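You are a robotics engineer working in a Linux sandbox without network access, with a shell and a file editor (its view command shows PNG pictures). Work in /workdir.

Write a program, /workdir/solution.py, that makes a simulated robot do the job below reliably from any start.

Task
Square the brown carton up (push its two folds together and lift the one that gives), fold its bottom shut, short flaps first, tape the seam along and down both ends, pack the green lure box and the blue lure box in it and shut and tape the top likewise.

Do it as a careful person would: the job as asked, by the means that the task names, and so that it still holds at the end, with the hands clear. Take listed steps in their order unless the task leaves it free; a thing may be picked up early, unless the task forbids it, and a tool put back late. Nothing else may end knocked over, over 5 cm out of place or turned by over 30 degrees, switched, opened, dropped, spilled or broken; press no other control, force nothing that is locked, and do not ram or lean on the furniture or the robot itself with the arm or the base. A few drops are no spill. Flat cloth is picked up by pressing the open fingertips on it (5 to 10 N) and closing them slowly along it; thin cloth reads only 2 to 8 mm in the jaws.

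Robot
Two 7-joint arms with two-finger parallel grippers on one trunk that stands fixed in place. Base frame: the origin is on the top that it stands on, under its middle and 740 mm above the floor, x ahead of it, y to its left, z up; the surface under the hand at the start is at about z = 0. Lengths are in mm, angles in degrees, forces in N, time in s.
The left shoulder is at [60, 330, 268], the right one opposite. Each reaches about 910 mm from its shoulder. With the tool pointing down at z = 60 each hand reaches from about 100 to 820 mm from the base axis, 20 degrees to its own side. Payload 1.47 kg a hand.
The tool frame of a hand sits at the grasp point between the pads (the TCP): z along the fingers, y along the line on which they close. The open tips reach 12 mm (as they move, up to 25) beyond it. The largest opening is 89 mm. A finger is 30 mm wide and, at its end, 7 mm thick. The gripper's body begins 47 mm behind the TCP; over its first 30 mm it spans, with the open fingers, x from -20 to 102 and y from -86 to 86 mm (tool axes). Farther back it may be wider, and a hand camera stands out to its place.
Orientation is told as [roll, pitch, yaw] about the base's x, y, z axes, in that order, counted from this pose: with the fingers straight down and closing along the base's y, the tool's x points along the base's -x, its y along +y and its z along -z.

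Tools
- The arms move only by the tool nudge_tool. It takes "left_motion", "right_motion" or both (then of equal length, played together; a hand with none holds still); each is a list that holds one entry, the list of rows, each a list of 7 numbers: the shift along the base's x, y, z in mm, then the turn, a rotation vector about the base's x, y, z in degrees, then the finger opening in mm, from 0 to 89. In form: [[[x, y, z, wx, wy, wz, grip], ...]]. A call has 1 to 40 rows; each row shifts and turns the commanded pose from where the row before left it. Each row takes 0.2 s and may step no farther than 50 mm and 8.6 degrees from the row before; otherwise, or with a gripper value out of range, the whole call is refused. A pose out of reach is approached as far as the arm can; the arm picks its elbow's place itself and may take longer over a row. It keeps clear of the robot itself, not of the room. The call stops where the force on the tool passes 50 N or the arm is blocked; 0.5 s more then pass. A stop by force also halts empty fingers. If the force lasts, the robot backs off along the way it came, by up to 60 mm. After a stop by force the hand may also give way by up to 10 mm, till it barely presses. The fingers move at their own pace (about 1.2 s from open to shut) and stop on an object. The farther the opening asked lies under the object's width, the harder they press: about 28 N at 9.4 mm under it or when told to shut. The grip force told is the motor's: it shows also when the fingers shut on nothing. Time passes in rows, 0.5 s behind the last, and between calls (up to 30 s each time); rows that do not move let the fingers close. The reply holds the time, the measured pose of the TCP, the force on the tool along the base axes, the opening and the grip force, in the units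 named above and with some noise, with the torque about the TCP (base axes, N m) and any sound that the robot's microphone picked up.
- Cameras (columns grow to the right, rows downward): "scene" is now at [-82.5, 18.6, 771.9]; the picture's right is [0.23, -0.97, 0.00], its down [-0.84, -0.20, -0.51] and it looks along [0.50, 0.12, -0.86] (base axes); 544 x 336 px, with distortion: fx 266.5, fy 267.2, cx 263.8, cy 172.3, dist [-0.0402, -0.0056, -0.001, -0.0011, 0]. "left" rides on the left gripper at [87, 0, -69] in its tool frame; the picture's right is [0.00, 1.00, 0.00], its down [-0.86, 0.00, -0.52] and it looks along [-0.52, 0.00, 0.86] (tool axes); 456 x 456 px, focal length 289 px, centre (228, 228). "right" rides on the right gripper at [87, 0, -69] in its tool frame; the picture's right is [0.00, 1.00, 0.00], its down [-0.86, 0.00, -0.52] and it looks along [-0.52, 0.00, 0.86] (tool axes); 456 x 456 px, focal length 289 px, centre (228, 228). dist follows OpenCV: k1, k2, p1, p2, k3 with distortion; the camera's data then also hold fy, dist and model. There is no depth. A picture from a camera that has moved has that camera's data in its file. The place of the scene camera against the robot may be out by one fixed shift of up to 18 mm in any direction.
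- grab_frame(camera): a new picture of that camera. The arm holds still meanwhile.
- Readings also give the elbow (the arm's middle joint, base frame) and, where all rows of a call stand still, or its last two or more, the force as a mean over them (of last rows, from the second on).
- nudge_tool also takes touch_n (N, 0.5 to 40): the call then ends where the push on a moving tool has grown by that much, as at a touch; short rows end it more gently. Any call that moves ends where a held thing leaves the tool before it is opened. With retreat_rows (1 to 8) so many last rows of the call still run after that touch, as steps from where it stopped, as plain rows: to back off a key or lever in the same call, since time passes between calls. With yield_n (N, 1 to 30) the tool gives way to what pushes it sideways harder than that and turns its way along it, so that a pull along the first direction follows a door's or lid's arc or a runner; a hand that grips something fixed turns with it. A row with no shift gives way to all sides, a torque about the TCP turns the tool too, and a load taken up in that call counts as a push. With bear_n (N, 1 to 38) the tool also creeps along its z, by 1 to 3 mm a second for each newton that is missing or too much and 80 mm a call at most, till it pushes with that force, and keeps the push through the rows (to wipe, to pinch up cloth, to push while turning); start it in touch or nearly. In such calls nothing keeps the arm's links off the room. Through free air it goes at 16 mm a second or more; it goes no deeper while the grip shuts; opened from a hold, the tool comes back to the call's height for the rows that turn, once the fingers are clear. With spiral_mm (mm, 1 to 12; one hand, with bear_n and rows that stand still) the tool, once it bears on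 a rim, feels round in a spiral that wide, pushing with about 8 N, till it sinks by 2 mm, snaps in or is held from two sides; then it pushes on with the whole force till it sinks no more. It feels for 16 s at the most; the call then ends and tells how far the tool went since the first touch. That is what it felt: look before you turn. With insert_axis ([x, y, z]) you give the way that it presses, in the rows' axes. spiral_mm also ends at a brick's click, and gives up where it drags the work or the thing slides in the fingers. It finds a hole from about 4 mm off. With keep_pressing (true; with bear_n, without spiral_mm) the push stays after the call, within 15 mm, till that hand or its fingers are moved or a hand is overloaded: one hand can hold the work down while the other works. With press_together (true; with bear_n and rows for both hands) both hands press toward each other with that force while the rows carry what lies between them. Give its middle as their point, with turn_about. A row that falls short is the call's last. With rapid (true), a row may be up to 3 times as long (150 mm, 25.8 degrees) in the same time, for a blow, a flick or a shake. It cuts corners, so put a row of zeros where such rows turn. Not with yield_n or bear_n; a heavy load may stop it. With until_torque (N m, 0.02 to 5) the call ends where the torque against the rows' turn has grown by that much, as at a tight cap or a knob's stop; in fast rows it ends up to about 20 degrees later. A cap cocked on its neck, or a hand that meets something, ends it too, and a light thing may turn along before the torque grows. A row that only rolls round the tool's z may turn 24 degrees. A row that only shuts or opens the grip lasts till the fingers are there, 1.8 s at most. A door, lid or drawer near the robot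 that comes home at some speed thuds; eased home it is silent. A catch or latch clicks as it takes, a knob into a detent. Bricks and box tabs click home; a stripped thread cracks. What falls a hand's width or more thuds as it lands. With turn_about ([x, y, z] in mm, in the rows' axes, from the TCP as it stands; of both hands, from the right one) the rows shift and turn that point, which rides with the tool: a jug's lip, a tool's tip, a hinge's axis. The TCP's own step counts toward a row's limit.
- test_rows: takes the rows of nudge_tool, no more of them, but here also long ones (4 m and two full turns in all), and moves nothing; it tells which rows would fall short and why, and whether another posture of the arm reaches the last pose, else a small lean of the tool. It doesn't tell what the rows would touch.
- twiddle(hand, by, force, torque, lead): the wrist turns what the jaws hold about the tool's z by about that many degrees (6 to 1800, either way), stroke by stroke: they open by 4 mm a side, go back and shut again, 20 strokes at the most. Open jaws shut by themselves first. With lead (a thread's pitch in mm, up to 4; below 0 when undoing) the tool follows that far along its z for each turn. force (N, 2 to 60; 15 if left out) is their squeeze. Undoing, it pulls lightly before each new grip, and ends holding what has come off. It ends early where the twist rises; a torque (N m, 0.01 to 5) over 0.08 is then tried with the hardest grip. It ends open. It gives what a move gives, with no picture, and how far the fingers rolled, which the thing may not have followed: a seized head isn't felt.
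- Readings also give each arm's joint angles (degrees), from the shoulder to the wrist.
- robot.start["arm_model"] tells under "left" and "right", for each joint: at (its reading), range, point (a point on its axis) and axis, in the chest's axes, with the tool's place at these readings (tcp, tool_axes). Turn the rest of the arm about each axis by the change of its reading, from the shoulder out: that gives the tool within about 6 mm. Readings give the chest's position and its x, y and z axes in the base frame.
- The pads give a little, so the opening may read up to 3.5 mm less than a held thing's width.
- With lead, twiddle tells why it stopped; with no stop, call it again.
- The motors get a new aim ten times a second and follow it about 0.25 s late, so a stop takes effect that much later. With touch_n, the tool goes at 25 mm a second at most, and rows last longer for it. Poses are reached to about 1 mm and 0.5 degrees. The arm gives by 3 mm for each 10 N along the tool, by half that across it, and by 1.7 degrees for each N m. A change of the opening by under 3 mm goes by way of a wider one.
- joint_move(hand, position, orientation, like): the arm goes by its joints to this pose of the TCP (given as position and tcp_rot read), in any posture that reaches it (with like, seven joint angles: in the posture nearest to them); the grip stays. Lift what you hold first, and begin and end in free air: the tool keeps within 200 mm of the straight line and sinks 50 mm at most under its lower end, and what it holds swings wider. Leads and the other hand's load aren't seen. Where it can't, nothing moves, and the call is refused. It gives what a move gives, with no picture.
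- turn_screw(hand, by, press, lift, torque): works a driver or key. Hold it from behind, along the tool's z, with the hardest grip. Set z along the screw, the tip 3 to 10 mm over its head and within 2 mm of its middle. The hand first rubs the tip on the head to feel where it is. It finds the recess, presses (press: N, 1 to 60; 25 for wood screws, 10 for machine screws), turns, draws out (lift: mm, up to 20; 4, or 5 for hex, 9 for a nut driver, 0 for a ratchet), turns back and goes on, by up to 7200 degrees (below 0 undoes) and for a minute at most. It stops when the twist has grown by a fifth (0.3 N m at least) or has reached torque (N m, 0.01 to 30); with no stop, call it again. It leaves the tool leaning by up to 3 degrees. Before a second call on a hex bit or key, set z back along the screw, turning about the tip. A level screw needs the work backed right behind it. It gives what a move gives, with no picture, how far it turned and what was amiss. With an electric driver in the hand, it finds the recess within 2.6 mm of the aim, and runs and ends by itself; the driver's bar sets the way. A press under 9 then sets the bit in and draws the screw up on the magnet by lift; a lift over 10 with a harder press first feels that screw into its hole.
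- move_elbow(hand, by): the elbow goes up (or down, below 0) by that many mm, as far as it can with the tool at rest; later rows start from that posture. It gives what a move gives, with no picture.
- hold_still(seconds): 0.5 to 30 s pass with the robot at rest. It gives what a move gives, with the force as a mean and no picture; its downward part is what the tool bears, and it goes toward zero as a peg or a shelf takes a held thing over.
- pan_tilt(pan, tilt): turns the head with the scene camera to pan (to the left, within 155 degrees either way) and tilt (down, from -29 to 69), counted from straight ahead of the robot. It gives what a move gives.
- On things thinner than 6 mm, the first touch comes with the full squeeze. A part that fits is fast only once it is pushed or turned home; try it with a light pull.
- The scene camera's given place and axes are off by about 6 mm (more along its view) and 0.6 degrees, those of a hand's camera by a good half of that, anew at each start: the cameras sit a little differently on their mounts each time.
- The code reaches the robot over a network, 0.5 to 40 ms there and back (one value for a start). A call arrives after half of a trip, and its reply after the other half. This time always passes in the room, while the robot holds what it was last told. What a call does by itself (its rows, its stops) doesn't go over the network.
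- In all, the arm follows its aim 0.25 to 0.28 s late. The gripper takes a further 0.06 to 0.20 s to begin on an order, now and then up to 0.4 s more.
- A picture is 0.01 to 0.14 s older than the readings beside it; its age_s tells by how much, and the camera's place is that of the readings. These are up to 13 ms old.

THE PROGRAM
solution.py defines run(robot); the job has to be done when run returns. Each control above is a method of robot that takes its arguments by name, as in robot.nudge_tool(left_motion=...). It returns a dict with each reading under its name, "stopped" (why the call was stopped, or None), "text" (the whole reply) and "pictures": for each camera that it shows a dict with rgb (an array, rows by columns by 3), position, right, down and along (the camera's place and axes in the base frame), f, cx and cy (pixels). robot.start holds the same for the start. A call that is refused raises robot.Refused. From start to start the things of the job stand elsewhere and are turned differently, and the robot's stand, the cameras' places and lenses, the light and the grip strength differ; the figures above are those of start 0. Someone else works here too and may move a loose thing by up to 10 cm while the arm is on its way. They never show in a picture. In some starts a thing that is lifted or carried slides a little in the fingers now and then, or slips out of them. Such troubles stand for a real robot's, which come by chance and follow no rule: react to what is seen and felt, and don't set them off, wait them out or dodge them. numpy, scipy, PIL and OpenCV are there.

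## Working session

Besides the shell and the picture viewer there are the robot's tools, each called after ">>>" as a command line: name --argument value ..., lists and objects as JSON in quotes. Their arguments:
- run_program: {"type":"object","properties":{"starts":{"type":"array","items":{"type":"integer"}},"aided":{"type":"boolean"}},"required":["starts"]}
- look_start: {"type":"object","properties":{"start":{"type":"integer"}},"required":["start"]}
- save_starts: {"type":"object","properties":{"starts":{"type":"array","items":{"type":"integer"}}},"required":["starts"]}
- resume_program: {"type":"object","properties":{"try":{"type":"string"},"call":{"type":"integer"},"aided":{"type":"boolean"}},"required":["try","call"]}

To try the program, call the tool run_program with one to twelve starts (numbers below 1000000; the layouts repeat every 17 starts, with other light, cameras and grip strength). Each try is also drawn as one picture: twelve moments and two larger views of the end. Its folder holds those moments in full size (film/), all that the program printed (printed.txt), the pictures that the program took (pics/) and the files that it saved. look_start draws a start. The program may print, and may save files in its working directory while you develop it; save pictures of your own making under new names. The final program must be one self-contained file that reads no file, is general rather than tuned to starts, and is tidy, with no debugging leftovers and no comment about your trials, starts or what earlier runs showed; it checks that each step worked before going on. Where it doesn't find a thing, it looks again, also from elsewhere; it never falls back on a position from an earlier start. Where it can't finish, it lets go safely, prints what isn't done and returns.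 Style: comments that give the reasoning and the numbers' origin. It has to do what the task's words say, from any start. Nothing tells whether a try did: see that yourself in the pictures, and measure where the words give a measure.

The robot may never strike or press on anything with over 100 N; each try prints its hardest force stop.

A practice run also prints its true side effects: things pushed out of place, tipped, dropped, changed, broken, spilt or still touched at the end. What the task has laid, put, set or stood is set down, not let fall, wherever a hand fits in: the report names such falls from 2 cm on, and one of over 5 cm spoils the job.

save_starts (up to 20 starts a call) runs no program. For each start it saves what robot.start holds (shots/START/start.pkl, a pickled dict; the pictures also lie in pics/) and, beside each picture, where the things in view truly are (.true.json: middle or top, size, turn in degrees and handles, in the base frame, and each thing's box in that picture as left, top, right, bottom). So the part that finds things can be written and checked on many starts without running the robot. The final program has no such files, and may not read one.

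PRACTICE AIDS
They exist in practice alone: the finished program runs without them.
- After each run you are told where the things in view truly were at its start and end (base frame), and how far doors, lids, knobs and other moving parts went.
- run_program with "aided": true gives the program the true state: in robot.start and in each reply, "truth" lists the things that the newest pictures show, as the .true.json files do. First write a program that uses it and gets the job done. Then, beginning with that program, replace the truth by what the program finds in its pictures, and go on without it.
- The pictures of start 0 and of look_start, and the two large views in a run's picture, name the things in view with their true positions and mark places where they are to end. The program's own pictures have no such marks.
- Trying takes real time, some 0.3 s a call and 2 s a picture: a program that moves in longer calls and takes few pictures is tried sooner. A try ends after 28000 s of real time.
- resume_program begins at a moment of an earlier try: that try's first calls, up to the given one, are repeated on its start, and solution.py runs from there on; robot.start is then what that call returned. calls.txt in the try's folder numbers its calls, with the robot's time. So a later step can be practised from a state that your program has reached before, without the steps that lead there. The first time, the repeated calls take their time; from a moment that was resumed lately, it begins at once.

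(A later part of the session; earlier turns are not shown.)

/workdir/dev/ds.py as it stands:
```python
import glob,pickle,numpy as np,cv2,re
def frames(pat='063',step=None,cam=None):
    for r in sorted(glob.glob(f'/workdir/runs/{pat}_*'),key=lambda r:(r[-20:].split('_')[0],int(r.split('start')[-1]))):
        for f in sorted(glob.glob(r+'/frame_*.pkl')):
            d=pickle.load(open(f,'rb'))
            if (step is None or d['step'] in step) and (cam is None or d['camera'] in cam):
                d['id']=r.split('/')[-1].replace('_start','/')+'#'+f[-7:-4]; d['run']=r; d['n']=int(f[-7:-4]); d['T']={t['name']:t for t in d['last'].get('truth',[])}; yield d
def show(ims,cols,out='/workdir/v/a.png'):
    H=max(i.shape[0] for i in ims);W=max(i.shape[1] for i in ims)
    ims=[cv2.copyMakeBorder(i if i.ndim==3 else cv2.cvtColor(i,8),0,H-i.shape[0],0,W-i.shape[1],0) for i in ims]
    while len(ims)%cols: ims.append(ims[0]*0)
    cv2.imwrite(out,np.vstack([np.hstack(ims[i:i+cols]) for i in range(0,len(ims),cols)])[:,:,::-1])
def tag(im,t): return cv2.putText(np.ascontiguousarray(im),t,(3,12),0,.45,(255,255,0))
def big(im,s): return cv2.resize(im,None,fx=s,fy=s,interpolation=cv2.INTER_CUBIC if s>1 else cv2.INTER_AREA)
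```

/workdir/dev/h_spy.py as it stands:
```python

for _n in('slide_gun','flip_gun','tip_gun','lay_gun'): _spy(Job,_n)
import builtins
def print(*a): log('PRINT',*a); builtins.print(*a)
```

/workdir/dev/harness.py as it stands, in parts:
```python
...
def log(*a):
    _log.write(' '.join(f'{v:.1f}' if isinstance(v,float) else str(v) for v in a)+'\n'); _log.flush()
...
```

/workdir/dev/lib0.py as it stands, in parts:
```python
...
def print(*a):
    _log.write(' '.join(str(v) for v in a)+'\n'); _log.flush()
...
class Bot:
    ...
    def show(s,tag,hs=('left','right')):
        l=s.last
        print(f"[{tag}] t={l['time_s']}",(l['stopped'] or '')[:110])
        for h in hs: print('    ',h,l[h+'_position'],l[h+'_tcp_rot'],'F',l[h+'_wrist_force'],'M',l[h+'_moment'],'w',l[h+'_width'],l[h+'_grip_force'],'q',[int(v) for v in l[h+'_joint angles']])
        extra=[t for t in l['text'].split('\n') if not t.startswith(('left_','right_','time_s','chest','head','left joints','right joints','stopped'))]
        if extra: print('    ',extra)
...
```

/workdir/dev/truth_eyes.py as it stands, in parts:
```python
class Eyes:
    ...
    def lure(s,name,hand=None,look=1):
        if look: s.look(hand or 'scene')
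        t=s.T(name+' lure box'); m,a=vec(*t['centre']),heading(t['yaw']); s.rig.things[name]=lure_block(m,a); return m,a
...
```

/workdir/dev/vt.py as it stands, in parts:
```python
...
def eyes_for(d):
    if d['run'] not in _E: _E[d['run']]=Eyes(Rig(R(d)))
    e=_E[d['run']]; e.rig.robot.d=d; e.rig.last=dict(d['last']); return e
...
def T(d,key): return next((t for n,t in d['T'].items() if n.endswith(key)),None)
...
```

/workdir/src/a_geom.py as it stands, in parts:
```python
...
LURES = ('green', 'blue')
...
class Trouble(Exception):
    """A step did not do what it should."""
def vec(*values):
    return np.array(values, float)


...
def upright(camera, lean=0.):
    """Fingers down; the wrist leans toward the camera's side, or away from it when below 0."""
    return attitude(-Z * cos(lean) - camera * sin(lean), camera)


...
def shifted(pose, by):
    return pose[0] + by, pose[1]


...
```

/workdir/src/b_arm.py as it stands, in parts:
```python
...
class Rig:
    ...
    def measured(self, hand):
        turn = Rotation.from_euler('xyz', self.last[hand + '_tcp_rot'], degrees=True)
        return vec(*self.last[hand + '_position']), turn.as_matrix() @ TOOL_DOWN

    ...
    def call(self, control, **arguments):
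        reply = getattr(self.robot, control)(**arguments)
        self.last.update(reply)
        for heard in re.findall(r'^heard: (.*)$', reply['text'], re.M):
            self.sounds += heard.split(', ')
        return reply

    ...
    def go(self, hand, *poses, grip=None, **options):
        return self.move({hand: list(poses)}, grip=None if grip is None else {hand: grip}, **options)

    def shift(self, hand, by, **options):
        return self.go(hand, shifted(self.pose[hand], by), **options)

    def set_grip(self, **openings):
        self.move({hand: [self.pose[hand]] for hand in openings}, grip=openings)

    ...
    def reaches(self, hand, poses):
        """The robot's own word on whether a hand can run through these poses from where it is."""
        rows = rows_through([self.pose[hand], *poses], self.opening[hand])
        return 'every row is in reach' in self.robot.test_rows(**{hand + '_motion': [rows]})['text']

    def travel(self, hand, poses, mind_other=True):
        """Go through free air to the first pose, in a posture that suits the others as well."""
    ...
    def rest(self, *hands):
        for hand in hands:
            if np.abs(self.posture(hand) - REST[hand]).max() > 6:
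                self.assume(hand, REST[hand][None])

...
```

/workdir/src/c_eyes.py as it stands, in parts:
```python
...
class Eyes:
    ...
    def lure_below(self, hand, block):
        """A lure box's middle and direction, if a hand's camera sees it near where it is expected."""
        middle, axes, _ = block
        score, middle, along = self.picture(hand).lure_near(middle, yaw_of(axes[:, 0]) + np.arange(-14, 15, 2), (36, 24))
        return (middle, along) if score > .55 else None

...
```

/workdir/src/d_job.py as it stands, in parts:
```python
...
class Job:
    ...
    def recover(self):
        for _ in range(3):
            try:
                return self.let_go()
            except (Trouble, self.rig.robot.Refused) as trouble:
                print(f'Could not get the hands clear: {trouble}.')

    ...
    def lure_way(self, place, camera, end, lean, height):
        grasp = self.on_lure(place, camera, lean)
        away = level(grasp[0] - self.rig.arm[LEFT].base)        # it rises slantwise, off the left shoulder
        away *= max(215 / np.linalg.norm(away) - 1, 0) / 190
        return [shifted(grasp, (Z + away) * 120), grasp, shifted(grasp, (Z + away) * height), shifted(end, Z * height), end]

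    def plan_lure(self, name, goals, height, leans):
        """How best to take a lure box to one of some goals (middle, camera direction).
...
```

View /workdir/v/a.png

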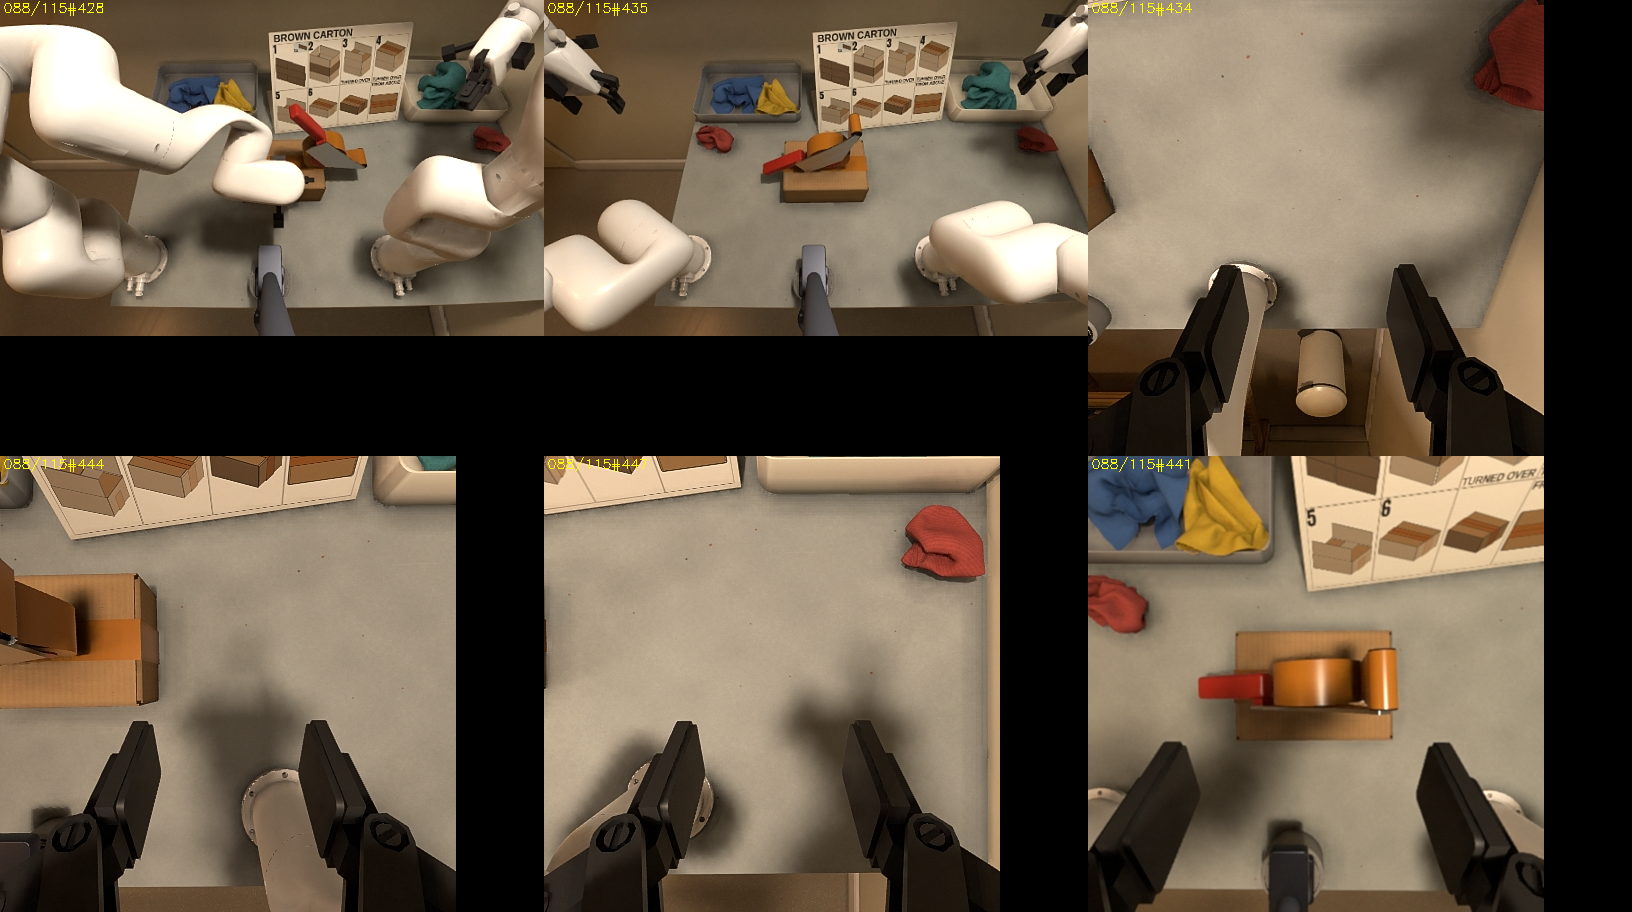

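```bash
cd /workdir/dev; cat > h_once.py <<'E'
ATTEMPTS=1
E
FROM=088_start115 ./b 9 9 300 h_spy.py h_once.py
```

```text
ok
```

>>> resume_program --try "087_start115" --call 383 --aided true

```text
start 115: the program ran to its end; ended at 711 s after 10 calls; force stops 1, the hardest at 54 N; side effects: roach box was dropped, not set down; picture: runs/090_start115/film.png
truly, at the start (base frame, mm): green lure box middle [299.0, 163.0, 16.0], turned 111.0 degrees; brown carton inside top [121.0, -77.0, 79.0], turned -73.0 degrees; blue lure box middle [111.0, 149.0, 16.0], turned -171.0 degrees; carton leaflet middle [583.0, -216.0, 133.0], turned -82.0 degrees; brown carton back top flap middle [279.0, -184.0, 11.0], turned to 0.0 degrees (shut 90.0, open 0.0); red sock middle [437.0, 313.0, 22.0]; brown carton front top flap middle [234.0, -41.0, 2.0], turned to 0.0 degrees (shut 90.0, open 0.0); yellow wiping cloth middle [581.0, 126.0, 22.0]; brown carton left top flap middle [220.0, -9.0, 8.0], turned to 0.0 degrees (shut 90.0, open 0.0); brown carton back wall middle [202.0, -209.0, 11.0], turned to 178.0 degrees (shut 90.0, open 0.0); blue wiping cloth middle [624.0, 268.0, 21.0]; washing basket middle [622.0, 214.0, 25.0], turned -90.0 degrees; brown carton left wall middle [146.0, -32.0, 8.0], turned to 2.0 degrees (shut 90.0, open 0.0); brown carton back bottom flap middle [124.0, -233.0, 11.0], turned to 0.0 degrees (shut 90.0, open 0.0); brown carton front bottom flap middle [79.0, -90.0, 2.0], turned to 0.0 degrees (shut 90.0, open 0.0); brown carton left bottom flap middle [72.0, -55.0, 8.0], turned to 0.0 degrees (shut 90.0, open 0.0)
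truly, at the end (base frame, mm): brown carton middle [378.0, -35.0, 45.0], turned -90.0 degrees; green lure box middle [305.0, -48.0, 24.0], turned 120.0 degrees; brown carton inside top [301.0, -35.0, 8.0], turned -90.0 degrees; blue lure box middle [435.0, -337.0, 16.0], turned 82.0 degrees; red tape gun middle [269.0, -509.0, 29.0], turned 14.0 degrees; red sock middle [437.0, 313.0, 22.0]; brown carton right top flap middle [301.0, -147.0, 123.0], turned to -0.0 degrees (shut 90.0, open 0.0); red sock middle [420.0, -720.0, 24.0]; brown carton left top flap middle [301.0, 77.0, 123.0], turned to 0.3 degrees (shut 90.0, open 0.0); carton leaflet middle [583.0, -216.0, 133.0], turned -82.0 degrees; teal t-shirt middle [626.0, -630.0, 39.0]; brown carton right wall middle [301.0, -147.0, 45.0], turned to 89.8 degrees (shut 90.0, open 0.0)
truly, parts that move: brown carton back top flap turns from 90 (shut) to 0 (open) degrees: 0 at the start, 0 to 4.5 on the way, 1 at the end; brown carton front top flap turns from 90 (shut) to 0 (open) degrees: 0 at the start, -3 to 1.2 on the way, 0.5 at the end; brown carton left top flap turns from 90 (shut) to 0 (open) degrees: 0 at the start, 0 to 0.4 on the way, 0.3 at the end; brown carton back wall turns from 90 (shut) to 0 (open) degrees: 178 at the start, 49.1 to 178 on the way, 90.2 at the end; brown carton left wall turns from 90 (shut) to 0 (open) degrees: 2 at the start, 2 to 130.9 on the way, 89.8 at the end; brown carton back bottom flap turns from 90 (shut) to 0 (open) degrees: 0 at the start, -1.3 to 90.3 on the way, 89.8 at the end; brown carton front bottom flap turns from 90 (shut) to 0 (open) degrees: 0 at the start, 0 to 90.3 on the way, 90.2 at the end; brown carton left bottom flap turns from 90 (shut) to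 0 (open) degrees: 0 at the start, -6 to 149.3 on the way, 89.9 at the end
Could not pack the blue lure box: the blue is not to be seen as it should be.
Not done: pack the blue lure box
```

```bash
cd /workdir/dev; ALL=1 W=170 ./lg 090/115 0 999; ls ../runs | cut -c1-3 | uniq -c | tail -32 | tr '\n' ' '; echo; grep -c "lure_below.*None" ../runs/0[78]*/log.txt | grep -v ":0"; grep -h "lure_below" ../runs/0[78]*/log.txt | wc -l; grep -h "TROUBLE" ../runs/0{77,78,79,80,81,82,83,84,85,86}*/log.txt | cut -c1-70 | sed 's/[0-9]\+/N/g' | sort | uniq -c | sort -rn
```

```text
===== 9 pack the blue lure box call 300
#301 699s pic scene blue@[346,-477,321]y179t1 brown@[378,-35,45]y-90t90 green@[305,-48,24]y120t0 redt@[268,-509,29]y13t0
 > find_standing (0.88 [299.9 -37.4] y90.0 skew0.7 (0, 0, 0))
#302 699s pic scene blue@[345,-477,321]y179t1 brown@[378,-35,45]y-90t90 green@[305,-48,24]y120t0 redt@[268,-509,29]y13t0
 > find_lure blue (0 None None)
#303 702s joint L [191 200 326] F[ 0.9 1. -0.1] w60.0 q[ 39 -85 19 157 -2 84 44] 
#304 702s pic left bbf:89.8 blue@[346,-477,321]y179t2 brown@[378,-35,45]y-90t90 bw:90.2 fbf:90.2 green@[305,-48,24]y120t0 lbf:89.9 redt@[268,-509,29]y13t0
 > find_lure blue (0 None None)
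#305 703s joint L [301 445 330] F[-0.5 0.5 0.5] w60.0 q[ 36 -58 -35 133 -29 98 10] 
#306 706s joint L [262 -34 396] F[-0.1 0.5 -0.1] w60.0 q[ 37 -24 30 117 -16 72 70] 
#307 706s pic left bbf:89.8 blue@[346,-477,321]y179t2 brown@[378,-35,45]y-90t90 bw:90.2 fbf:90.2 green@[305,-48,24]y120t0 lbf:89.9 rbf:89.9 redt@[268,-509,29]y13t0
 > find_lure blue (0 None None)
#308 709s joint L [302 444 331] F[ 0.5 -0.3 0.2] w60.0 q[ 34 -57 -34 133 -28 97 9] 
TROUBLE the blue is not to be seen as it should be
#309 709s pic scene blue@[346,-477,321]y179t2 brown@[378,-35,45]y-90t90 green@[305,-48,24]y120t0 redt@[268,-509,29]y13t0
PRINT Could not pack the blue lure box: the blue is not to be seen as it should be.
#310 711s R [ 345 -478 344] F[-0.4 0.5 0.2] w56.0 thud 
PRINT Not done: pack the blue lure box
===== end call 310
      2 058       4 059       2 060       1 061       1 062      12 063      12 064       3 065       8 066      10 067       1 068       1 069       1 070       1 071       1 072      12 073      10 074      12 075       1 076      12 077       1 078       1 079       8 080       2 081       8 082       8 083      10 084       3 085      12 086      12 087       5 088       1 090 
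../runs/088_start118/log.txt:1
395
     22 TROUBLE the tape gun is not to be seen on the bench
     22 TROUBLE DROPPED at spot N ["('tape the bottom', lambda: self.tape(HALF
      7 TROUBLE the tape gun is not to be seen on the bench ["('tape the botto
      5 TROUBLE the tape gun is not where it was
      5 TROUBLE the fingers landed on something by the tape gun
      5 TROUBLE stopped in row N (right hand): the force on the tool passed it
      4 TROUBLE the right hand cannot reach [ N. -N.  N.] ["('tape the b
      4 TROUBLE stopped in row N (right hand): the held thing left the tool; t
      3 TROUBLE the tape gun is not in the fingers
      3 CYCLE TROUBLE stopped in row N (right hand): the held thing left the t
      2 TROUBLE the tape gun has slid in the fingers ["('tape the bottom', lam
      2 TROUBLE the tape gun does not come to lie as it should ["('tape the bo
      2 TROUBLE the tape gun does not come to lie as it should
      2 TROUBLE the knob of the tape gun is not in the fingers
      2 TROUBLE the flaps are not in the fingers ['self.shear(carton, N if abs
      2 TROUBLE take stopped in row N (right hand): the held thing left the t
      2 TROUBLE stopped in row N (left hand): the held thing left the tool; th
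      1 TROUBLE what the right hand held has slipped out ['fold, across = self
      1 TROUBLE what the right hand held has slipped out ["('tape the top', la
      1 TROUBLE what the left hand held has slipped out ['fold, across = self.
      1 TROUBLE the lure box has landed on something ["('pack the blue lure bo
      1 TROUBLE the gun is not to be seen as it should be
      1 TROUBLE the fingers met nothing to slide
      1 TROUBLE the fingers landed on something beside the blue lure box ["('p
      1 TROUBLE take the tape gun is not where it was
      1 TROUBLE take stopped in row N (right hand): the held thing left the to
      1 TROUBLE stopped (right hand): the held thing left the tool; the comman
      1 CYCLE TROUBLE what the right hand held has slipped out
      1 CYCLE TROUBLE the tape gun is not where it was
      1 CYCLE TROUBLE the right hand cannot reach [ N. -N.  N.]
      1 CYCLE TROUBLE stopped (right hand): the arm was blocked (hand on somet
```

```bash
cd /workdir/dev; cat > h_held.py <<'E'
def after(job,i):
    rig=job.rig; rs=np.random.RandomState()
    for name in LURES:
      for off,lean in((0,0),(rs.uniform(-45,45),0),(rs.uniform(-8,8),rs.uniform(-22,22))):
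        try:
            middle,along=job.eyes.lure(name)
            plan=job.plan_lure(name,[(middle,along),(middle,-along)],150,(0,))
            if plan[0]<0: break
            _,hand,camera,_,end=plan
            rig.set_grip(**{hand:80})
            rig.travel(hand,job.lure_way(middle,camera,end,0,150))
            seen=job.eyes.lure_below(hand,rig.things[name])
            if not seen: raise Trouble('unseen')
            camera=seen[1]*np.sign(seen[1]@camera)
            g=seen[0]+camera*off+Z*(20+.1*abs(lean)),upright(camera,lean)
            if not rig.reaches(hand,[shifted(g,Z*45),g,(g[0]+Z*150,upright(camera))]): raise Trouble('reach')
            rig.go(hand,shifted(g,Z*45))
            if rig.go(hand,g,step=5,touch_n=6): raise Trouble('landed')
            rig.set_grip(**{hand:0})
            log('HELD',name,off,lean)
            rig.call('grab_frame',camera=hand)
            rig.go(hand,shifted(g,Z*60),(g[0]+Z*150,upright(camera)),step=30)
            rig.call('grab_frame',camera=hand)
            rig.go(hand,shifted(g,Z*60),shifted(g,Z*15),step=30)
            rig.go(hand,shifted(g,-Z*5),step=3,touch_n=6)
            rig.set_grip(**{hand:75}); rig.shift(hand,Z*110); rig.rest(hand)
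        except Trouble as t:
            log('T',t); job.recover()
E
./b 0 0 0 h_held.py
```

```text
ok
```

>>> run_program --starts '[115,119,122,88,101,105,116,123]' --aided true

```text
start 115: the program ran to its end; ended at 155 s after 118 calls; force stops 0; side effects: none; picture: runs/091_start115/film.png
truly, at the start (base frame, mm): green lure box middle [299.0, 163.0, 16.0], turned 111.0 degrees; brown carton inside top [121.0, -77.0, 79.0], turned -73.0 degrees; blue lure box middle [111.0, 149.0, 16.0], turned -171.0 degrees; carton leaflet middle [583.0, -216.0, 133.0], turned -82.0 degrees; brown carton back top flap middle [279.0, -184.0, 11.0], turned to 0.0 degrees (shut 90.0, open 0.0); red sock middle [437.0, 313.0, 22.0]; brown carton front top flap middle [234.0, -41.0, 2.0], turned to 0.0 degrees (shut 90.0, open 0.0); yellow wiping cloth middle [581.0, 126.0, 22.0]; brown carton left top flap middle [220.0, -9.0, 8.0], turned to 0.0 degrees (shut 90.0, open 0.0); brown carton back wall middle [202.0, -209.0, 11.0], turned to 178.0 degrees (shut 90.0, open 0.0); blue wiping cloth middle [624.0, 268.0, 21.0]; washing basket middle [622.0, 214.0, 25.0], turned -90.0 degrees; brown carton left wall middle [146.0, -32.0, 8.0], turned to 2.0 degrees (shut 90.0, open 0.0); brown carton back bottom flap middle [124.0, -233.0, 11.0], turned to 0.0 degrees (shut 90.0, open 0.0); brown carton front bottom flap middle [79.0, -90.0, 2.0], turned to 0.0 degrees (shut 90.0, open 0.0); brown carton left bottom flap middle [72.0, -55.0, 8.0], turned to 0.0 degrees (shut 90.0, open 0.0)
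truly, at the end (base frame, mm): brown carton middle [157.0, -66.0, 2.0], turned -73.0 degrees; green lure box middle [287.0, 155.0, 16.0], turned 111.0 degrees; brown carton inside top [121.0, -77.0, 79.0], turned -73.0 degrees; blue lure box middle [111.0, 151.0, 16.0], turned -169.0 degrees; red tape gun middle [206.0, -563.0, 29.0], turned 33.0 degrees; red sock middle [437.0, 313.0, 22.0]; red sock middle [420.0, -720.0, 24.0]; brown carton right top flap middle [286.0, -219.0, 4.0], turned to -0.0 degrees (shut 90.0, open 0.0); brown carton right wall middle [212.0, -242.0, 4.0], turned to 2.0 degrees (shut 90.0, open 0.0); carton leaflet middle [583.0, -216.0, 133.0], turned -82.0 degrees; teal t-shirt middle [626.0, -630.0, 39.0]; brown carton back top flap middle [279.0, -184.0, 11.0], turned to 0.0 degrees (shut 90.0, open 0.0)
truly, parts that move: brown carton back top flap turns from 90 (shut) to 0 (open) degrees: 0 at the start, 0 to 0 on the way, 0 at the end; brown carton front top flap turns from 90 (shut) to 0 (open) degrees: 0 at the start, 0 to 0 on the way, 0 at the end; brown carton left top flap turns from 90 (shut) to 0 (open) degrees: 0 at the start, 0 to 0 on the way, 0 at the end; brown carton back wall turns from 90 (shut) to 0 (open) degrees: 178 at the start, 178 to 178 on the way, 178 at the end; brown carton left wall turns from 90 (shut) to 0 (open) degrees: 2 at the start, 2 to 2 on the way, 2 at the end; brown carton back bottom flap turns from 90 (shut) to 0 (open) degrees: 0 at the start, 0 to 0 on the way, 0 at the end; brown carton front bottom flap turns from 90 (shut) to 0 (open) degrees: 0 at the start, 0 to 0 on the way, 0 at the end; brown carton left bottom flap turns from 90 (shut) to 0 (open) degrees: 0 at the start, 0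 to 0 on the way, 0 at the end
The carton is packed and taped.

start 119: the program ran to its end; ended at 151 s after 119 calls; force stops 0; side effects: none; picture: runs/091_start119/film.png
truly, at the start (base frame, mm): green lure box middle [296.0, 145.0, 16.0], turned 12.0 degrees; brown carton inside top [203.0, -73.0, 79.0], turned -3.0 degrees; blue lure box middle [223.0, 287.0, 16.0], turned 149.0 degrees; red sock middle [437.0, 363.0, 22.0]; carton leaflet middle [585.0, -163.0, 133.0], turned -86.0 degrees; blue wiping cloth middle [624.0, 318.0, 21.0]; yellow wiping cloth middle [581.0, 176.0, 22.0]; washing basket middle [622.0, 264.0, 25.0], turned -90.0 degrees; brown carton right bottom flap middle [385.0, -123.0, 4.0], turned to -0.0 degrees (shut 90.0, open 0.0); brown carton back bottom flap middle [350.0, -125.0, 11.0], turned to 0.0 degrees (shut 90.0, open 0.0); red tape gun middle [189.0, -512.0, 29.0], turned 12.0 degrees; brown carton back top flap middle [358.0, 38.0, 11.0], turned to 0.0 degrees (shut 90.0, open 0.0); teal t-shirt middle [626.0, -580.0, 39.0]; brown carton back wall middle [354.0, -43.0, 11.0], turned to 178.0 degrees (shut 90.0, open 0.0); shirt basket middle [622.0, -576.0, 35.0], turned -90.0 degrees; brown carton front bottom flap middle [200.0, -117.0, 2.0], turned to 0.0 degrees (shut 90.0, open 0.0)
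truly, at the end (base frame, mm): green lure box middle [297.0, 149.0, 16.0], turned 11.0 degrees; brown carton inside top [203.0, -73.0, 79.0], turned -3.0 degrees; blue lure box middle [225.0, 285.0, 16.0], turned 146.0 degrees; red tape gun middle [189.0, -512.0, 29.0], turned 12.0 degrees; red sock middle [437.0, 363.0, 22.0]; red sock middle [420.0, -670.0, 24.0]; teal t-shirt middle [626.0, -580.0, 39.0]; shirt basket middle [622.0, -576.0, 35.0], turned -90.0 degrees
truly, parts that move: brown carton right bottom flap turns from 90 (shut) to 0 (open) degrees: -0 at the start, -0 to -0 on the way, -0 at the end; brown carton back bottom flap turns from 90 (shut) to 0 (open) degrees: 0 at the start, 0 to 0 on the way, 0 at the end; brown carton back top flap turns from 90 (shut) to 0 (open) degrees: 0 at the start, 0 to 0 on the way, 0 at the end; brown carton back wall turns from 90 (shut) to 0 (open) degrees: 178 at the start, 178 to 178 on the way, 178 at the end; brown carton front bottom flap turns from 90 (shut) to 0 (open) degrees: 0 at the start, 0 to 0 on the way, 0 at the end; brown carton left bottom flap turns from 90 (shut) to 0 (open) degrees: 0 at the start, 0 to 0 on the way, 0 at the end; brown carton left wall turns from 90 (shut) to 0 (open) degrees: 2 at the start, 2 to 2 on the way, 2 at the end; brown carton left top flap turns from 90 (shut) to 0 (open) degrees: 0 at the start, 0 to 0 on the way, 0 at the end
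The carton is packed and taped.

start 122: the program ran to its end; ended at 149 s after 116 calls; force stops 1, the hardest at 50 N; side effects: none; picture: runs/091_start122/film.png
truly, at the start (base frame, mm): green lure box middle [201.0, 44.0, 16.0], turned -157.0 degrees; brown carton inside top [87.0, -141.0, 79.0], turned -102.0 degrees; blue lure box middle [188.0, 212.0, 16.0], turned 109.0 degrees; carton leaflet middle [549.0, -221.0, 133.0], turned -93.0 degrees; brown carton back top flap middle [171.0, -312.0, 11.0], turned to 0.0 degrees (shut 90.0, open 0.0); red tape gun middle [239.0, -555.0, 29.0], turned 17.0 degrees; yellow wiping cloth middle [581.0, 126.0, 22.0]; brown carton front top flap middle [202.0, -165.0, 2.0], turned to 0.0 degrees (shut 90.0, open 0.0); brown carton left top flap middle [206.0, -130.0, 8.0], turned to 0.0 degrees (shut 90.0, open 0.0); brown carton back wall middle [92.0, -295.0, 11.0], turned to 178.0 degrees (shut 90.0, open 0.0); washing basket middle [622.0, 214.0, 25.0], turned -90.0 degrees; teal t-shirt middle [626.0, -630.0, 39.0]; red sock middle [437.0, 313.0, 22.0]; shirt basket middle [622.0, -626.0, 35.0], turned -90.0 degrees; blue wiping cloth middle [624.0, 268.0, 21.0]; brown carton left wall middle [130.0, -114.0, 8.0], turned to 2.0 degrees (shut 90.0, open 0.0)
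truly, at the end (base frame, mm): green lure box middle [270.0, 20.0, 16.0], turned -158.0 degrees; brown carton inside top [87.0, -141.0, 79.0], turned -102.0 degrees; blue lure box middle [194.0, 217.0, 16.0], turned 110.0 degrees; red tape gun middle [239.0, -555.0, 29.0], turned 17.0 degrees; red sock middle [437.0, 313.0, 22.0]; red sock middle [420.0, -720.0, 24.0]; brown carton back top flap middle [171.0, -312.0, 11.0], turned to 0.0 degrees (shut 90.0, open 0.0); carton leaflet middle [549.0, -221.0, 133.0], turned -93.0 degrees; teal t-shirt middle [626.0, -630.0, 39.0]
truly, parts that move: brown carton back top flap turns from 90 (shut) to 0 (open) degrees: 0 at the start, 0 to 0 on the way, 0 at the end; brown carton front top flap turns from 90 (shut) to 0 (open) degrees: 0 at the start, 0 to 0 on the way, 0 at the end; brown carton left top flap turns from 90 (shut) to 0 (open) degrees: 0 at the start, 0 to 0 on the way, 0 at the end; brown carton back wall turns from 90 (shut) to 0 (open) degrees: 178 at the start, 178 to 178 on the way, 178 at the end; brown carton left wall turns from 90 (shut) to 0 (open) degrees: 2 at the start, 2 to 2 on the way, 2 at the end; brown carton left bottom flap turns from 90 (shut) to 0 (open) degrees: 0 at the start, 0 to 0 on the way, 0 at the end; brown carton front bottom flap turns from 90 (shut) to 0 (open) degrees: 0 at the start, 0 to 0 on the way, 0 at the end; brown carton back bottom flap turns from 90 (shut) to 0 (open) degrees: 0 at the start, 0 to 0 on the way, 0 at the end
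Could not look over the bench: stopped (left hand): the force on the tool passed its limit at 50 N (the readings are from after the stop); the commanded pose is now the measured one.
Could not get the hands clear: stopped (left hand): the arm was blocked; the commanded pose is now the measured one.
Could not get the hands clear: stopped (left hand): the arm was blocked (hand on something outside); the commanded pose is now the measured one.
The carton is packed and taped.

start 88: the program ran to its end; ended at 154 s after 118 calls; force stops 0; side effects: none; picture: runs/091_start88/film.png
truly, at the start (base frame, mm): green lure box middle [201.0, 44.0, 16.0], turned -157.0 degrees; brown carton inside top [87.0, -140.0, 79.0], turned -102.0 degrees; blue lure box middle [188.0, 212.0, 16.0], turned 109.0 degrees; yellow wiping cloth middle [581.0, 126.0, 22.0]; carton leaflet middle [550.0, -220.0, 133.0], turned -93.0 degrees; red sock middle [437.0, 313.0, 22.0]; washing basket middle [622.0, 214.0, 25.0], turned -90.0 degrees; blue wiping cloth middle [623.0, 269.0, 21.0]; red tape gun middle [239.0, -555.0, 29.0], turned 17.0 degrees; teal t-shirt middle [626.0, -629.0, 39.0]; shirt basket middle [622.0, -626.0, 35.0], turned -90.0 degrees; brown carton back top flap middle [172.0, -312.0, 11.0], turned to 0.0 degrees (shut 90.0, open 0.0); brown carton left top flap middle [206.0, -130.0, 8.0], turned to 0.0 degrees (shut 90.0, open 0.0)
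truly, at the end (base frame, mm): green lure box middle [201.0, 39.0, 16.0], turned -156.0 degrees; brown carton inside top [87.0, -140.0, 79.0], turned -102.0 degrees; blue lure box middle [195.0, 214.0, 16.0], turned 111.0 degrees; red tape gun middle [239.0, -555.0, 29.0], turned 17.0 degrees; red sock middle [437.0, 313.0, 22.0]; red sock middle [421.0, -720.0, 24.0]; brown carton back top flap middle [172.0, -312.0, 11.0], turned to 0.0 degrees (shut 90.0, open 0.0); carton leaflet middle [550.0, -220.0, 133.0], turned -93.0 degrees; teal t-shirt middle [626.0, -629.0, 39.0]
truly, parts that move: brown carton back top flap turns from 90 (shut) to 0 (open) degrees: 0 at the start, 0 to 0 on the way, 0 at the end; brown carton left top flap turns from 90 (shut) to 0 (open) degrees: 0 at the start, 0 to 0 on the way, 0 at the end; brown carton front top flap turns from 90 (shut) to 0 (open) degrees: 0 at the start, 0 to 0 on the way, 0 at the end; brown carton left wall turns from 90 (shut) to 0 (open) degrees: 2 at the start, 2 to 2 on the way, 2 at the end; brown carton left bottom flap turns from 90 (shut) to 0 (open) degrees: 0 at the start, 0 to 0 on the way, 0 at the end; brown carton front bottom flap turns from 90 (shut) to 0 (open) degrees: 0 at the start, 0 to 0 on the way, 0 at the end; brown carton back wall turns from 90 (shut) to 0 (open) degrees: 178 at the start, 178 to 178 on the way, 178 at the end; brown carton back bottom flap turns from 90 (shut) to 0 (open) degrees: 0 at the start, 0 to 0 on the way, 0 at the end
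The carton is packed and taped.

start 101: the program ran to its end; ended at 139 s after 114 calls; force stops 0; side effects: none; picture: runs/091_start101/film.png
truly, at the start (base frame, mm): green lure box middle [129.0, 113.0, 16.0], turned -36.0 degrees; brown carton inside top [117.0, -91.0, 79.0], turned -107.0 degrees; blue lure box middle [299.0, 316.0, 16.0], turned -98.0 degrees; carton leaflet middle [556.0, -166.0, 133.0], turned -92.0 degrees; red sock middle [437.0, 363.0, 22.0]; blue wiping cloth middle [624.0, 318.0, 21.0]; washing basket middle [622.0, 264.0, 25.0], turned -90.0 degrees; yellow wiping cloth middle [581.0, 176.0, 22.0]; brown carton left top flap middle [237.0, -92.0, 8.0], turned to 0.0 degrees (shut 90.0, open 0.0); brown carton front top flap middle [230.0, -126.0, 2.0], turned to 0.0 degrees (shut 90.0, open 0.0); brown carton left wall middle [163.0, -69.0, 8.0], turned to 2.0 degrees (shut 90.0, open 0.0); brown carton back top flap middle [186.0, -270.0, 11.0], turned to 0.0 degrees (shut 90.0, open 0.0)
truly, at the end (base frame, mm): green lure box middle [127.0, 112.0, 16.0], turned -34.0 degrees; brown carton inside top [117.0, -91.0, 79.0], turned -107.0 degrees; blue lure box middle [303.0, 316.0, 16.0], turned -96.0 degrees; red tape gun middle [187.0, -505.0, 29.0], turned 12.0 degrees; red sock middle [437.0, 363.0, 22.0]; red sock middle [420.0, -670.0, 24.0]; brown carton right top flap middle [171.0, -302.0, 4.0], turned to -0.0 degrees (shut 90.0, open 0.0); brown carton back top flap middle [186.0, -270.0, 11.0], turned to 0.0 degrees (shut 90.0, open 0.0); teal t-shirt middle [626.0, -580.0, 39.0]; shirt basket middle [622.0, -576.0, 35.0], turned -90.0 degrees
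truly, parts that move: brown carton left top flap turns from 90 (shut) to 0 (open) degrees: 0 at the start, 0 to 0 on the way, 0 at the end; brown carton front top flap turns from 90 (shut) to 0 (open) degrees: 0 at the start, 0 to 0 on the way, 0 at the end; brown carton left wall turns from 90 (shut) to 0 (open) degrees: 2 at the start, 2 to 2 on the way, 2 at the end; brown carton back top flap turns from 90 (shut) to 0 (open) degrees: 0 at the start, 0 to 0 on the way, 0 at the end; brown carton right top flap turns from 90 (shut) to 0 (open) degrees: -0 at the start, -0 to -0 on the way, -0 at the end; brown carton left bottom flap turns from 90 (shut) to 0 (open) degrees: 0 at the start, 0 to 0 on the way, 0 at the end; brown carton front bottom flap turns from 90 (shut) to 0 (open) degrees: 0 at the start, 0 to 0 on the way, 0 at the end; brown carton back wall turns from 90 (shut) to 0 (open) degrees: 178 at the start, 178 to 178 on the way, 178 at the end
The carton is packed and taped.

start 105: the program ran to its end; ended at 152 s after 119 calls; force stops 0; side effects: none; picture: runs/091_start105/film.png
truly, at the start (base frame, mm): green lure box middle [201.0, 44.0, 16.0], turned -157.0 degrees; brown carton inside top [87.0, -140.0, 79.0], turned -102.0 degrees; blue lure box middle [188.0, 212.0, 16.0], turned 109.0 degrees; yellow wiping cloth middle [581.0, 126.0, 22.0]; carton leaflet middle [550.0, -220.0, 133.0], turned -93.0 degrees; washing basket middle [622.0, 214.0, 25.0], turned -90.0 degrees; red sock middle [437.0, 313.0, 22.0]; blue wiping cloth middle [623.0, 269.0, 21.0]; red tape gun middle [239.0, -555.0, 29.0], turned 17.0 degrees; brown carton back top flap middle [172.0, -312.0, 11.0], turned to 0.0 degrees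 (shut 90.0, open 0.0); brown carton front top flap middle [203.0, -165.0, 2.0], turned to 0.0 degrees (shut 90.0, open 0.0); brown carton left top flap middle [206.0, -130.0, 8.0], turned to 0.0 degrees (shut 90.0, open 0.0); teal t-shirt middle [626.0, -629.0, 39.0]; shirt basket middle [622.0, -626.0, 35.0], turned -90.0 degrees; brown carton back wall middle [92.0, -295.0, 11.0], turned to 178.0 degrees (shut 90.0, open 0.0); brown carton left wall middle [130.0, -114.0, 8.0], turned to 2.0 degrees (shut 90.0, open 0.0)
truly, at the end (base frame, mm): green lure box middle [200.0, 35.0, 16.0], turned -160.0 degrees; brown carton inside top [87.0, -140.0, 79.0], turned -102.0 degrees; blue lure box middle [187.0, 211.0, 16.0], turned 114.0 degrees; red tape gun middle [239.0, -555.0, 29.0], turned 17.0 degrees; red sock middle [437.0, 313.0, 22.0]; red sock middle [421.0, -720.0, 24.0]; brown carton back top flap middle [172.0, -312.0, 11.0], turned to 0.0 degrees (shut 90.0, open 0.0); carton leaflet middle [550.0, -220.0, 133.0], turned -93.0 degrees; teal t-shirt middle [626.0, -629.0, 39.0]
truly, parts that move: brown carton back top flap turns from 90 (shut) to 0 (open) degrees: 0 at the start, 0 to 0 on the way, 0 at the end; brown carton front top flap turns from 90 (shut) to 0 (open) degrees: 0 at the start, 0 to 0 on the way, 0 at the end; brown carton left top flap turns from 90 (shut) to 0 (open) degrees: 0 at the start, 0 to 0 on the way, 0 at the end; brown carton back wall turns from 90 (shut) to 0 (open) degrees: 178 at the start, 178 to 178 on the way, 178 at the end; brown carton left wall turns from 90 (shut) to 0 (open) degrees: 2 at the start, 2 to 2 on the way, 2 at the end; brown carton left bottom flap turns from 90 (shut) to 0 (open) degrees: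 0 at the start, 0 to 0 on the way, 0 at the end; brown carton front bottom flap turns from 90 (shut) to 0 (open) degrees: 0 at the start, 0 to 0 on the way, 0 at the end; brown carton back bottom flap turns from 90 (shut) to 0 (open) degrees: 0 at the start, 0 to 0 on the way, 0 at the end
The carton is packed and taped.

start 116: the program ran to its end; ended at 127 s after 104 calls; force stops 0; side effects: none; picture: runs/091_start116/film.png
truly, at the start (base frame, mm): green lure box middle [220.0, 101.0, 16.0], turned -159.0 degrees; brown carton inside top [92.0, -118.0, 79.0], turned -103.0 degrees; blue lure box middle [291.0, 314.0, 16.0], turned -31.0 degrees; red sock middle [437.0, 363.0, 22.0]; yellow wiping cloth middle [581.0, 176.0, 22.0]; carton leaflet middle [589.0, -160.0, 133.0], turned -94.0 degrees; washing basket middle [622.0, 264.0, 25.0], turned -90.0 degrees; brown carton left top flap middle [211.0, -110.0, 8.0], turned to 0.0 degrees (shut 90.0, open 0.0); blue wiping cloth middle [624.0, 318.0, 21.0]; brown carton front top flap middle [207.0, -145.0, 2.0], turned to 0.0 degrees (shut 90.0, open 0.0); brown carton left wall middle [136.0, -92.0, 8.0], turned to 2.0 degrees (shut 90.0, open 0.0); brown carton back top flap middle [174.0, -291.0, 11.0], turned to 0.0 degrees (shut 90.0, open 0.0); brown carton back wall middle [95.0, -273.0, 11.0], turned to 178.0 degrees (shut 90.0, open 0.0); brown carton left bottom flap middle [60.0, -75.0, 8.0], turned to 0.0 degrees (shut 90.0, open 0.0)
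truly, at the end (base frame, mm): green lure box middle [222.0, 91.0, 16.0], turned -161.0 degrees; brown carton inside top [92.0, -118.0, 79.0], turned -103.0 degrees; blue lure box middle [295.0, 316.0, 16.0], turned -34.0 degrees; red tape gun middle [199.0, -486.0, 29.0], turned -13.0 degrees; red sock middle [437.0, 363.0, 22.0]; red sock middle [420.0, -670.0, 24.0]; brown carton right top flap middle [162.0, -324.0, 4.0], turned to -0.0 degrees (shut 90.0, open 0.0); brown carton back top flap middle [174.0, -291.0, 11.0], turned to 0.0 degrees (shut 90.0, open 0.0); teal t-shirt middle [626.0, -580.0, 39.0]; shirt basket middle [622.0, -576.0, 35.0], turned -90.0 degrees
truly, parts that move: brown carton left top flap turns from 90 (shut) to 0 (open) degrees: 0 at the start, 0 to 0 on the way, 0 at the end; brown carton front top flap turns from 90 (shut) to 0 (open) degrees: 0 at the start, 0 to 0 on the way, 0 at the end; brown carton left wall turns from 90 (shut) to 0 (open) degrees: 2 at the start, 2 to 2 on the way, 2 at the end; brown carton back top flap turns from 90 (shut) to 0 (open) degrees: 0 at the start, 0 to 0 on the way, 0 at the end; brown carton back wall turns from 90 (shut) to 0 (open) degrees: 178 at the start, 178 to 178 on the way, 178 at the end; brown carton left bottom flap turns from 90 (shut) to 0 (open) degrees: 0 at the start, 0 to 0 on the way, 0 at the end; brown carton front bottom flap turns from 90 (shut) to 0 (open) degrees: 0 at the start, 0 to 0 on the way, 0 at the end; brown carton back bottom flap turns from 90 (shut) to 0 (open) degrees: 0 at the start, 0 to 0 on the way, 0 at the end
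The carton is packed and taped.

start 123: the program ran to its end; ended at 78 s after 64 calls; force stops 0; side effects: none; picture: runs/091_start123/film.png
truly, at the start (base frame, mm): green lure box middle [215.0, 125.0, 16.0], turned -12.0 degrees; brown carton inside top [177.0, -76.0, 79.0], turned -80.0 degrees; blue lure box middle [106.0, 224.0, 16.0], turned 7.0 degrees; carton leaflet middle [551.0, -158.0, 133.0], turned -83.0 degrees; brown carton back top flap middle [319.0, -203.0, 11.0], turned to 0.0 degrees (shut 90.0, open 0.0); red sock middle [437.0, 363.0, 22.0]; brown carton front top flap middle [294.0, -56.0, 2.0], turned to 0.0 degrees (shut 90.0, open 0.0); brown carton left top flap middle [284.0, -22.0, 8.0], turned to 0.0 degrees (shut 90.0, open 0.0); brown carton back wall middle [239.0, -217.0, 11.0], turned to 178.0 degrees (shut 90.0, open 0.0); yellow wiping cloth middle [581.0, 176.0, 22.0]; brown carton left wall middle [208.0, -35.0, 8.0], turned to 2.0 degrees (shut 90.0, open 0.0); washing basket middle [622.0, 264.0, 25.0], turned -90.0 degrees; blue wiping cloth middle [624.0, 318.0, 21.0]; brown carton back bottom flap middle [159.0, -231.0, 11.0], turned to 0.0 degrees (shut 90.0, open 0.0); brown carton front bottom flap middle [133.0, -83.0, 2.0], turned to 0.0 degrees (shut 90.0, open 0.0); brown carton left bottom flap middle [131.0, -48.0, 8.0], turned to 0.0 degrees (shut 90.0, open 0.0)
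truly, at the end (base frame, mm): brown carton middle [213.0, -69.0, 2.0], turned -80.0 degrees; green lure box middle [273.0, 122.0, 16.0], turned -14.0 degrees; brown carton inside top [177.0, -76.0, 79.0], turned -80.0 degrees; blue lure box middle [106.0, 224.0, 16.0], turned 7.0 degrees; red tape gun middle [222.0, -504.0, 29.0], turned 16.0 degrees; red sock middle [437.0, 363.0, 22.0]; red sock middle [420.0, -670.0, 24.0]; brown carton right top flap middle [321.0, -239.0, 4.0], turned to -0.0 degrees (shut 90.0, open 0.0); brown carton right wall middle [245.0, -252.0, 4.0], turned to 2.0 degrees (shut 90.0, open 0.0); teal t-shirt middle [626.0, -580.0, 39.0]; brown carton back top flap middle [319.0, -203.0, 11.0], turned to 0.0 degrees (shut 90.0, open 0.0); brown carton back wall middle [239.0, -217.0, 11.0], turned to 178.0 degrees (shut 90.0, open 0.0); brown carton right bottom flap middle [168.0, -265.0, 4.0], turned to -0.0 degrees (shut 90.0, open 0.0); shirt basket middle [622.0, -576.0, 35.0], turned -90.0 degrees
truly, parts that move: brown carton back top flap turns from 90 (shut) to 0 (open) degrees: 0 at the start, 0 to 0 on the way, 0 at the end; brown carton front top flap turns from 90 (shut) to 0 (open) degrees: 0 at the start, 0 to 0 on the way, 0 at the end; brown carton left top flap turns from 90 (shut) to 0 (open) degrees: 0 at the start, 0 to 0 on the way, 0 at the end; brown carton back wall turns from 90 (shut) to 0 (open) degrees: 178 at the start, 178 to 178 on the way, 178 at the end; brown carton left wall turns from 90 (shut) to 0 (open) degrees: 2 at the start, 2 to 2 on the way, 2 at the end; brown carton back bottom flap turns from 90 (shut) to 0 (open) degrees: 0 at the start, 0 to 0 on the way, 0 at the end; brown carton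 front bottom flap turns from 90 (shut) to 0 (open) degrees: 0 at the start, 0 to 0 on the way, 0 at the end; brown carton left bottom flap turns from 90 (shut) to 0 (open) degrees: 0 at the start, 0 to 0 on the way, 0 at the end
The carton is packed and taped.
```

```bash
cd /workdir/dev; grep -H "^T " ../runs/091*/log.txt | cut -c1-130; cat > held.py <<'E'
from vt import *
def held_frames(pat):
    for d in frames(pat,cam=['left','right']):
        h=d['camera']; L=d['last']
        if abs(L[h+'_width']-49.5)<3 and L[h+'_grip_force']>10:
            rig=eyes_for(d).rig; tcp,Rm=rig.measured(h)
            ts=[t for n,t in d['T'].items() if 'lure' in n and np.linalg.norm(vec(*t['centre'])-tcp)<70]
            d['true']=(Rm.T@(vec(*ts[0]['centre'])-tcp),ts[0].get('tilt',0),ts[0]['name'].split()[0]) if ts else None
            yield d
if __name__=='__main__':
    ims=[]
    fs=list(held_frames('091')); print(len(fs))
    for d in fs[1::3][:32]:
        t=d['true']; ims.append(tag(big(d['pic']['rgb'],.45),d['id'][4:]+(f' {t[0][0]:.0f} {t[0][2]:.0f} t{t[1]:.0f}' if t else '')))
    show(ims,8)
E
python3 held.py
```

```text
../runs/091_start116/log.txt:T reach
../runs/091_start122/log.txt:T landed
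86
```

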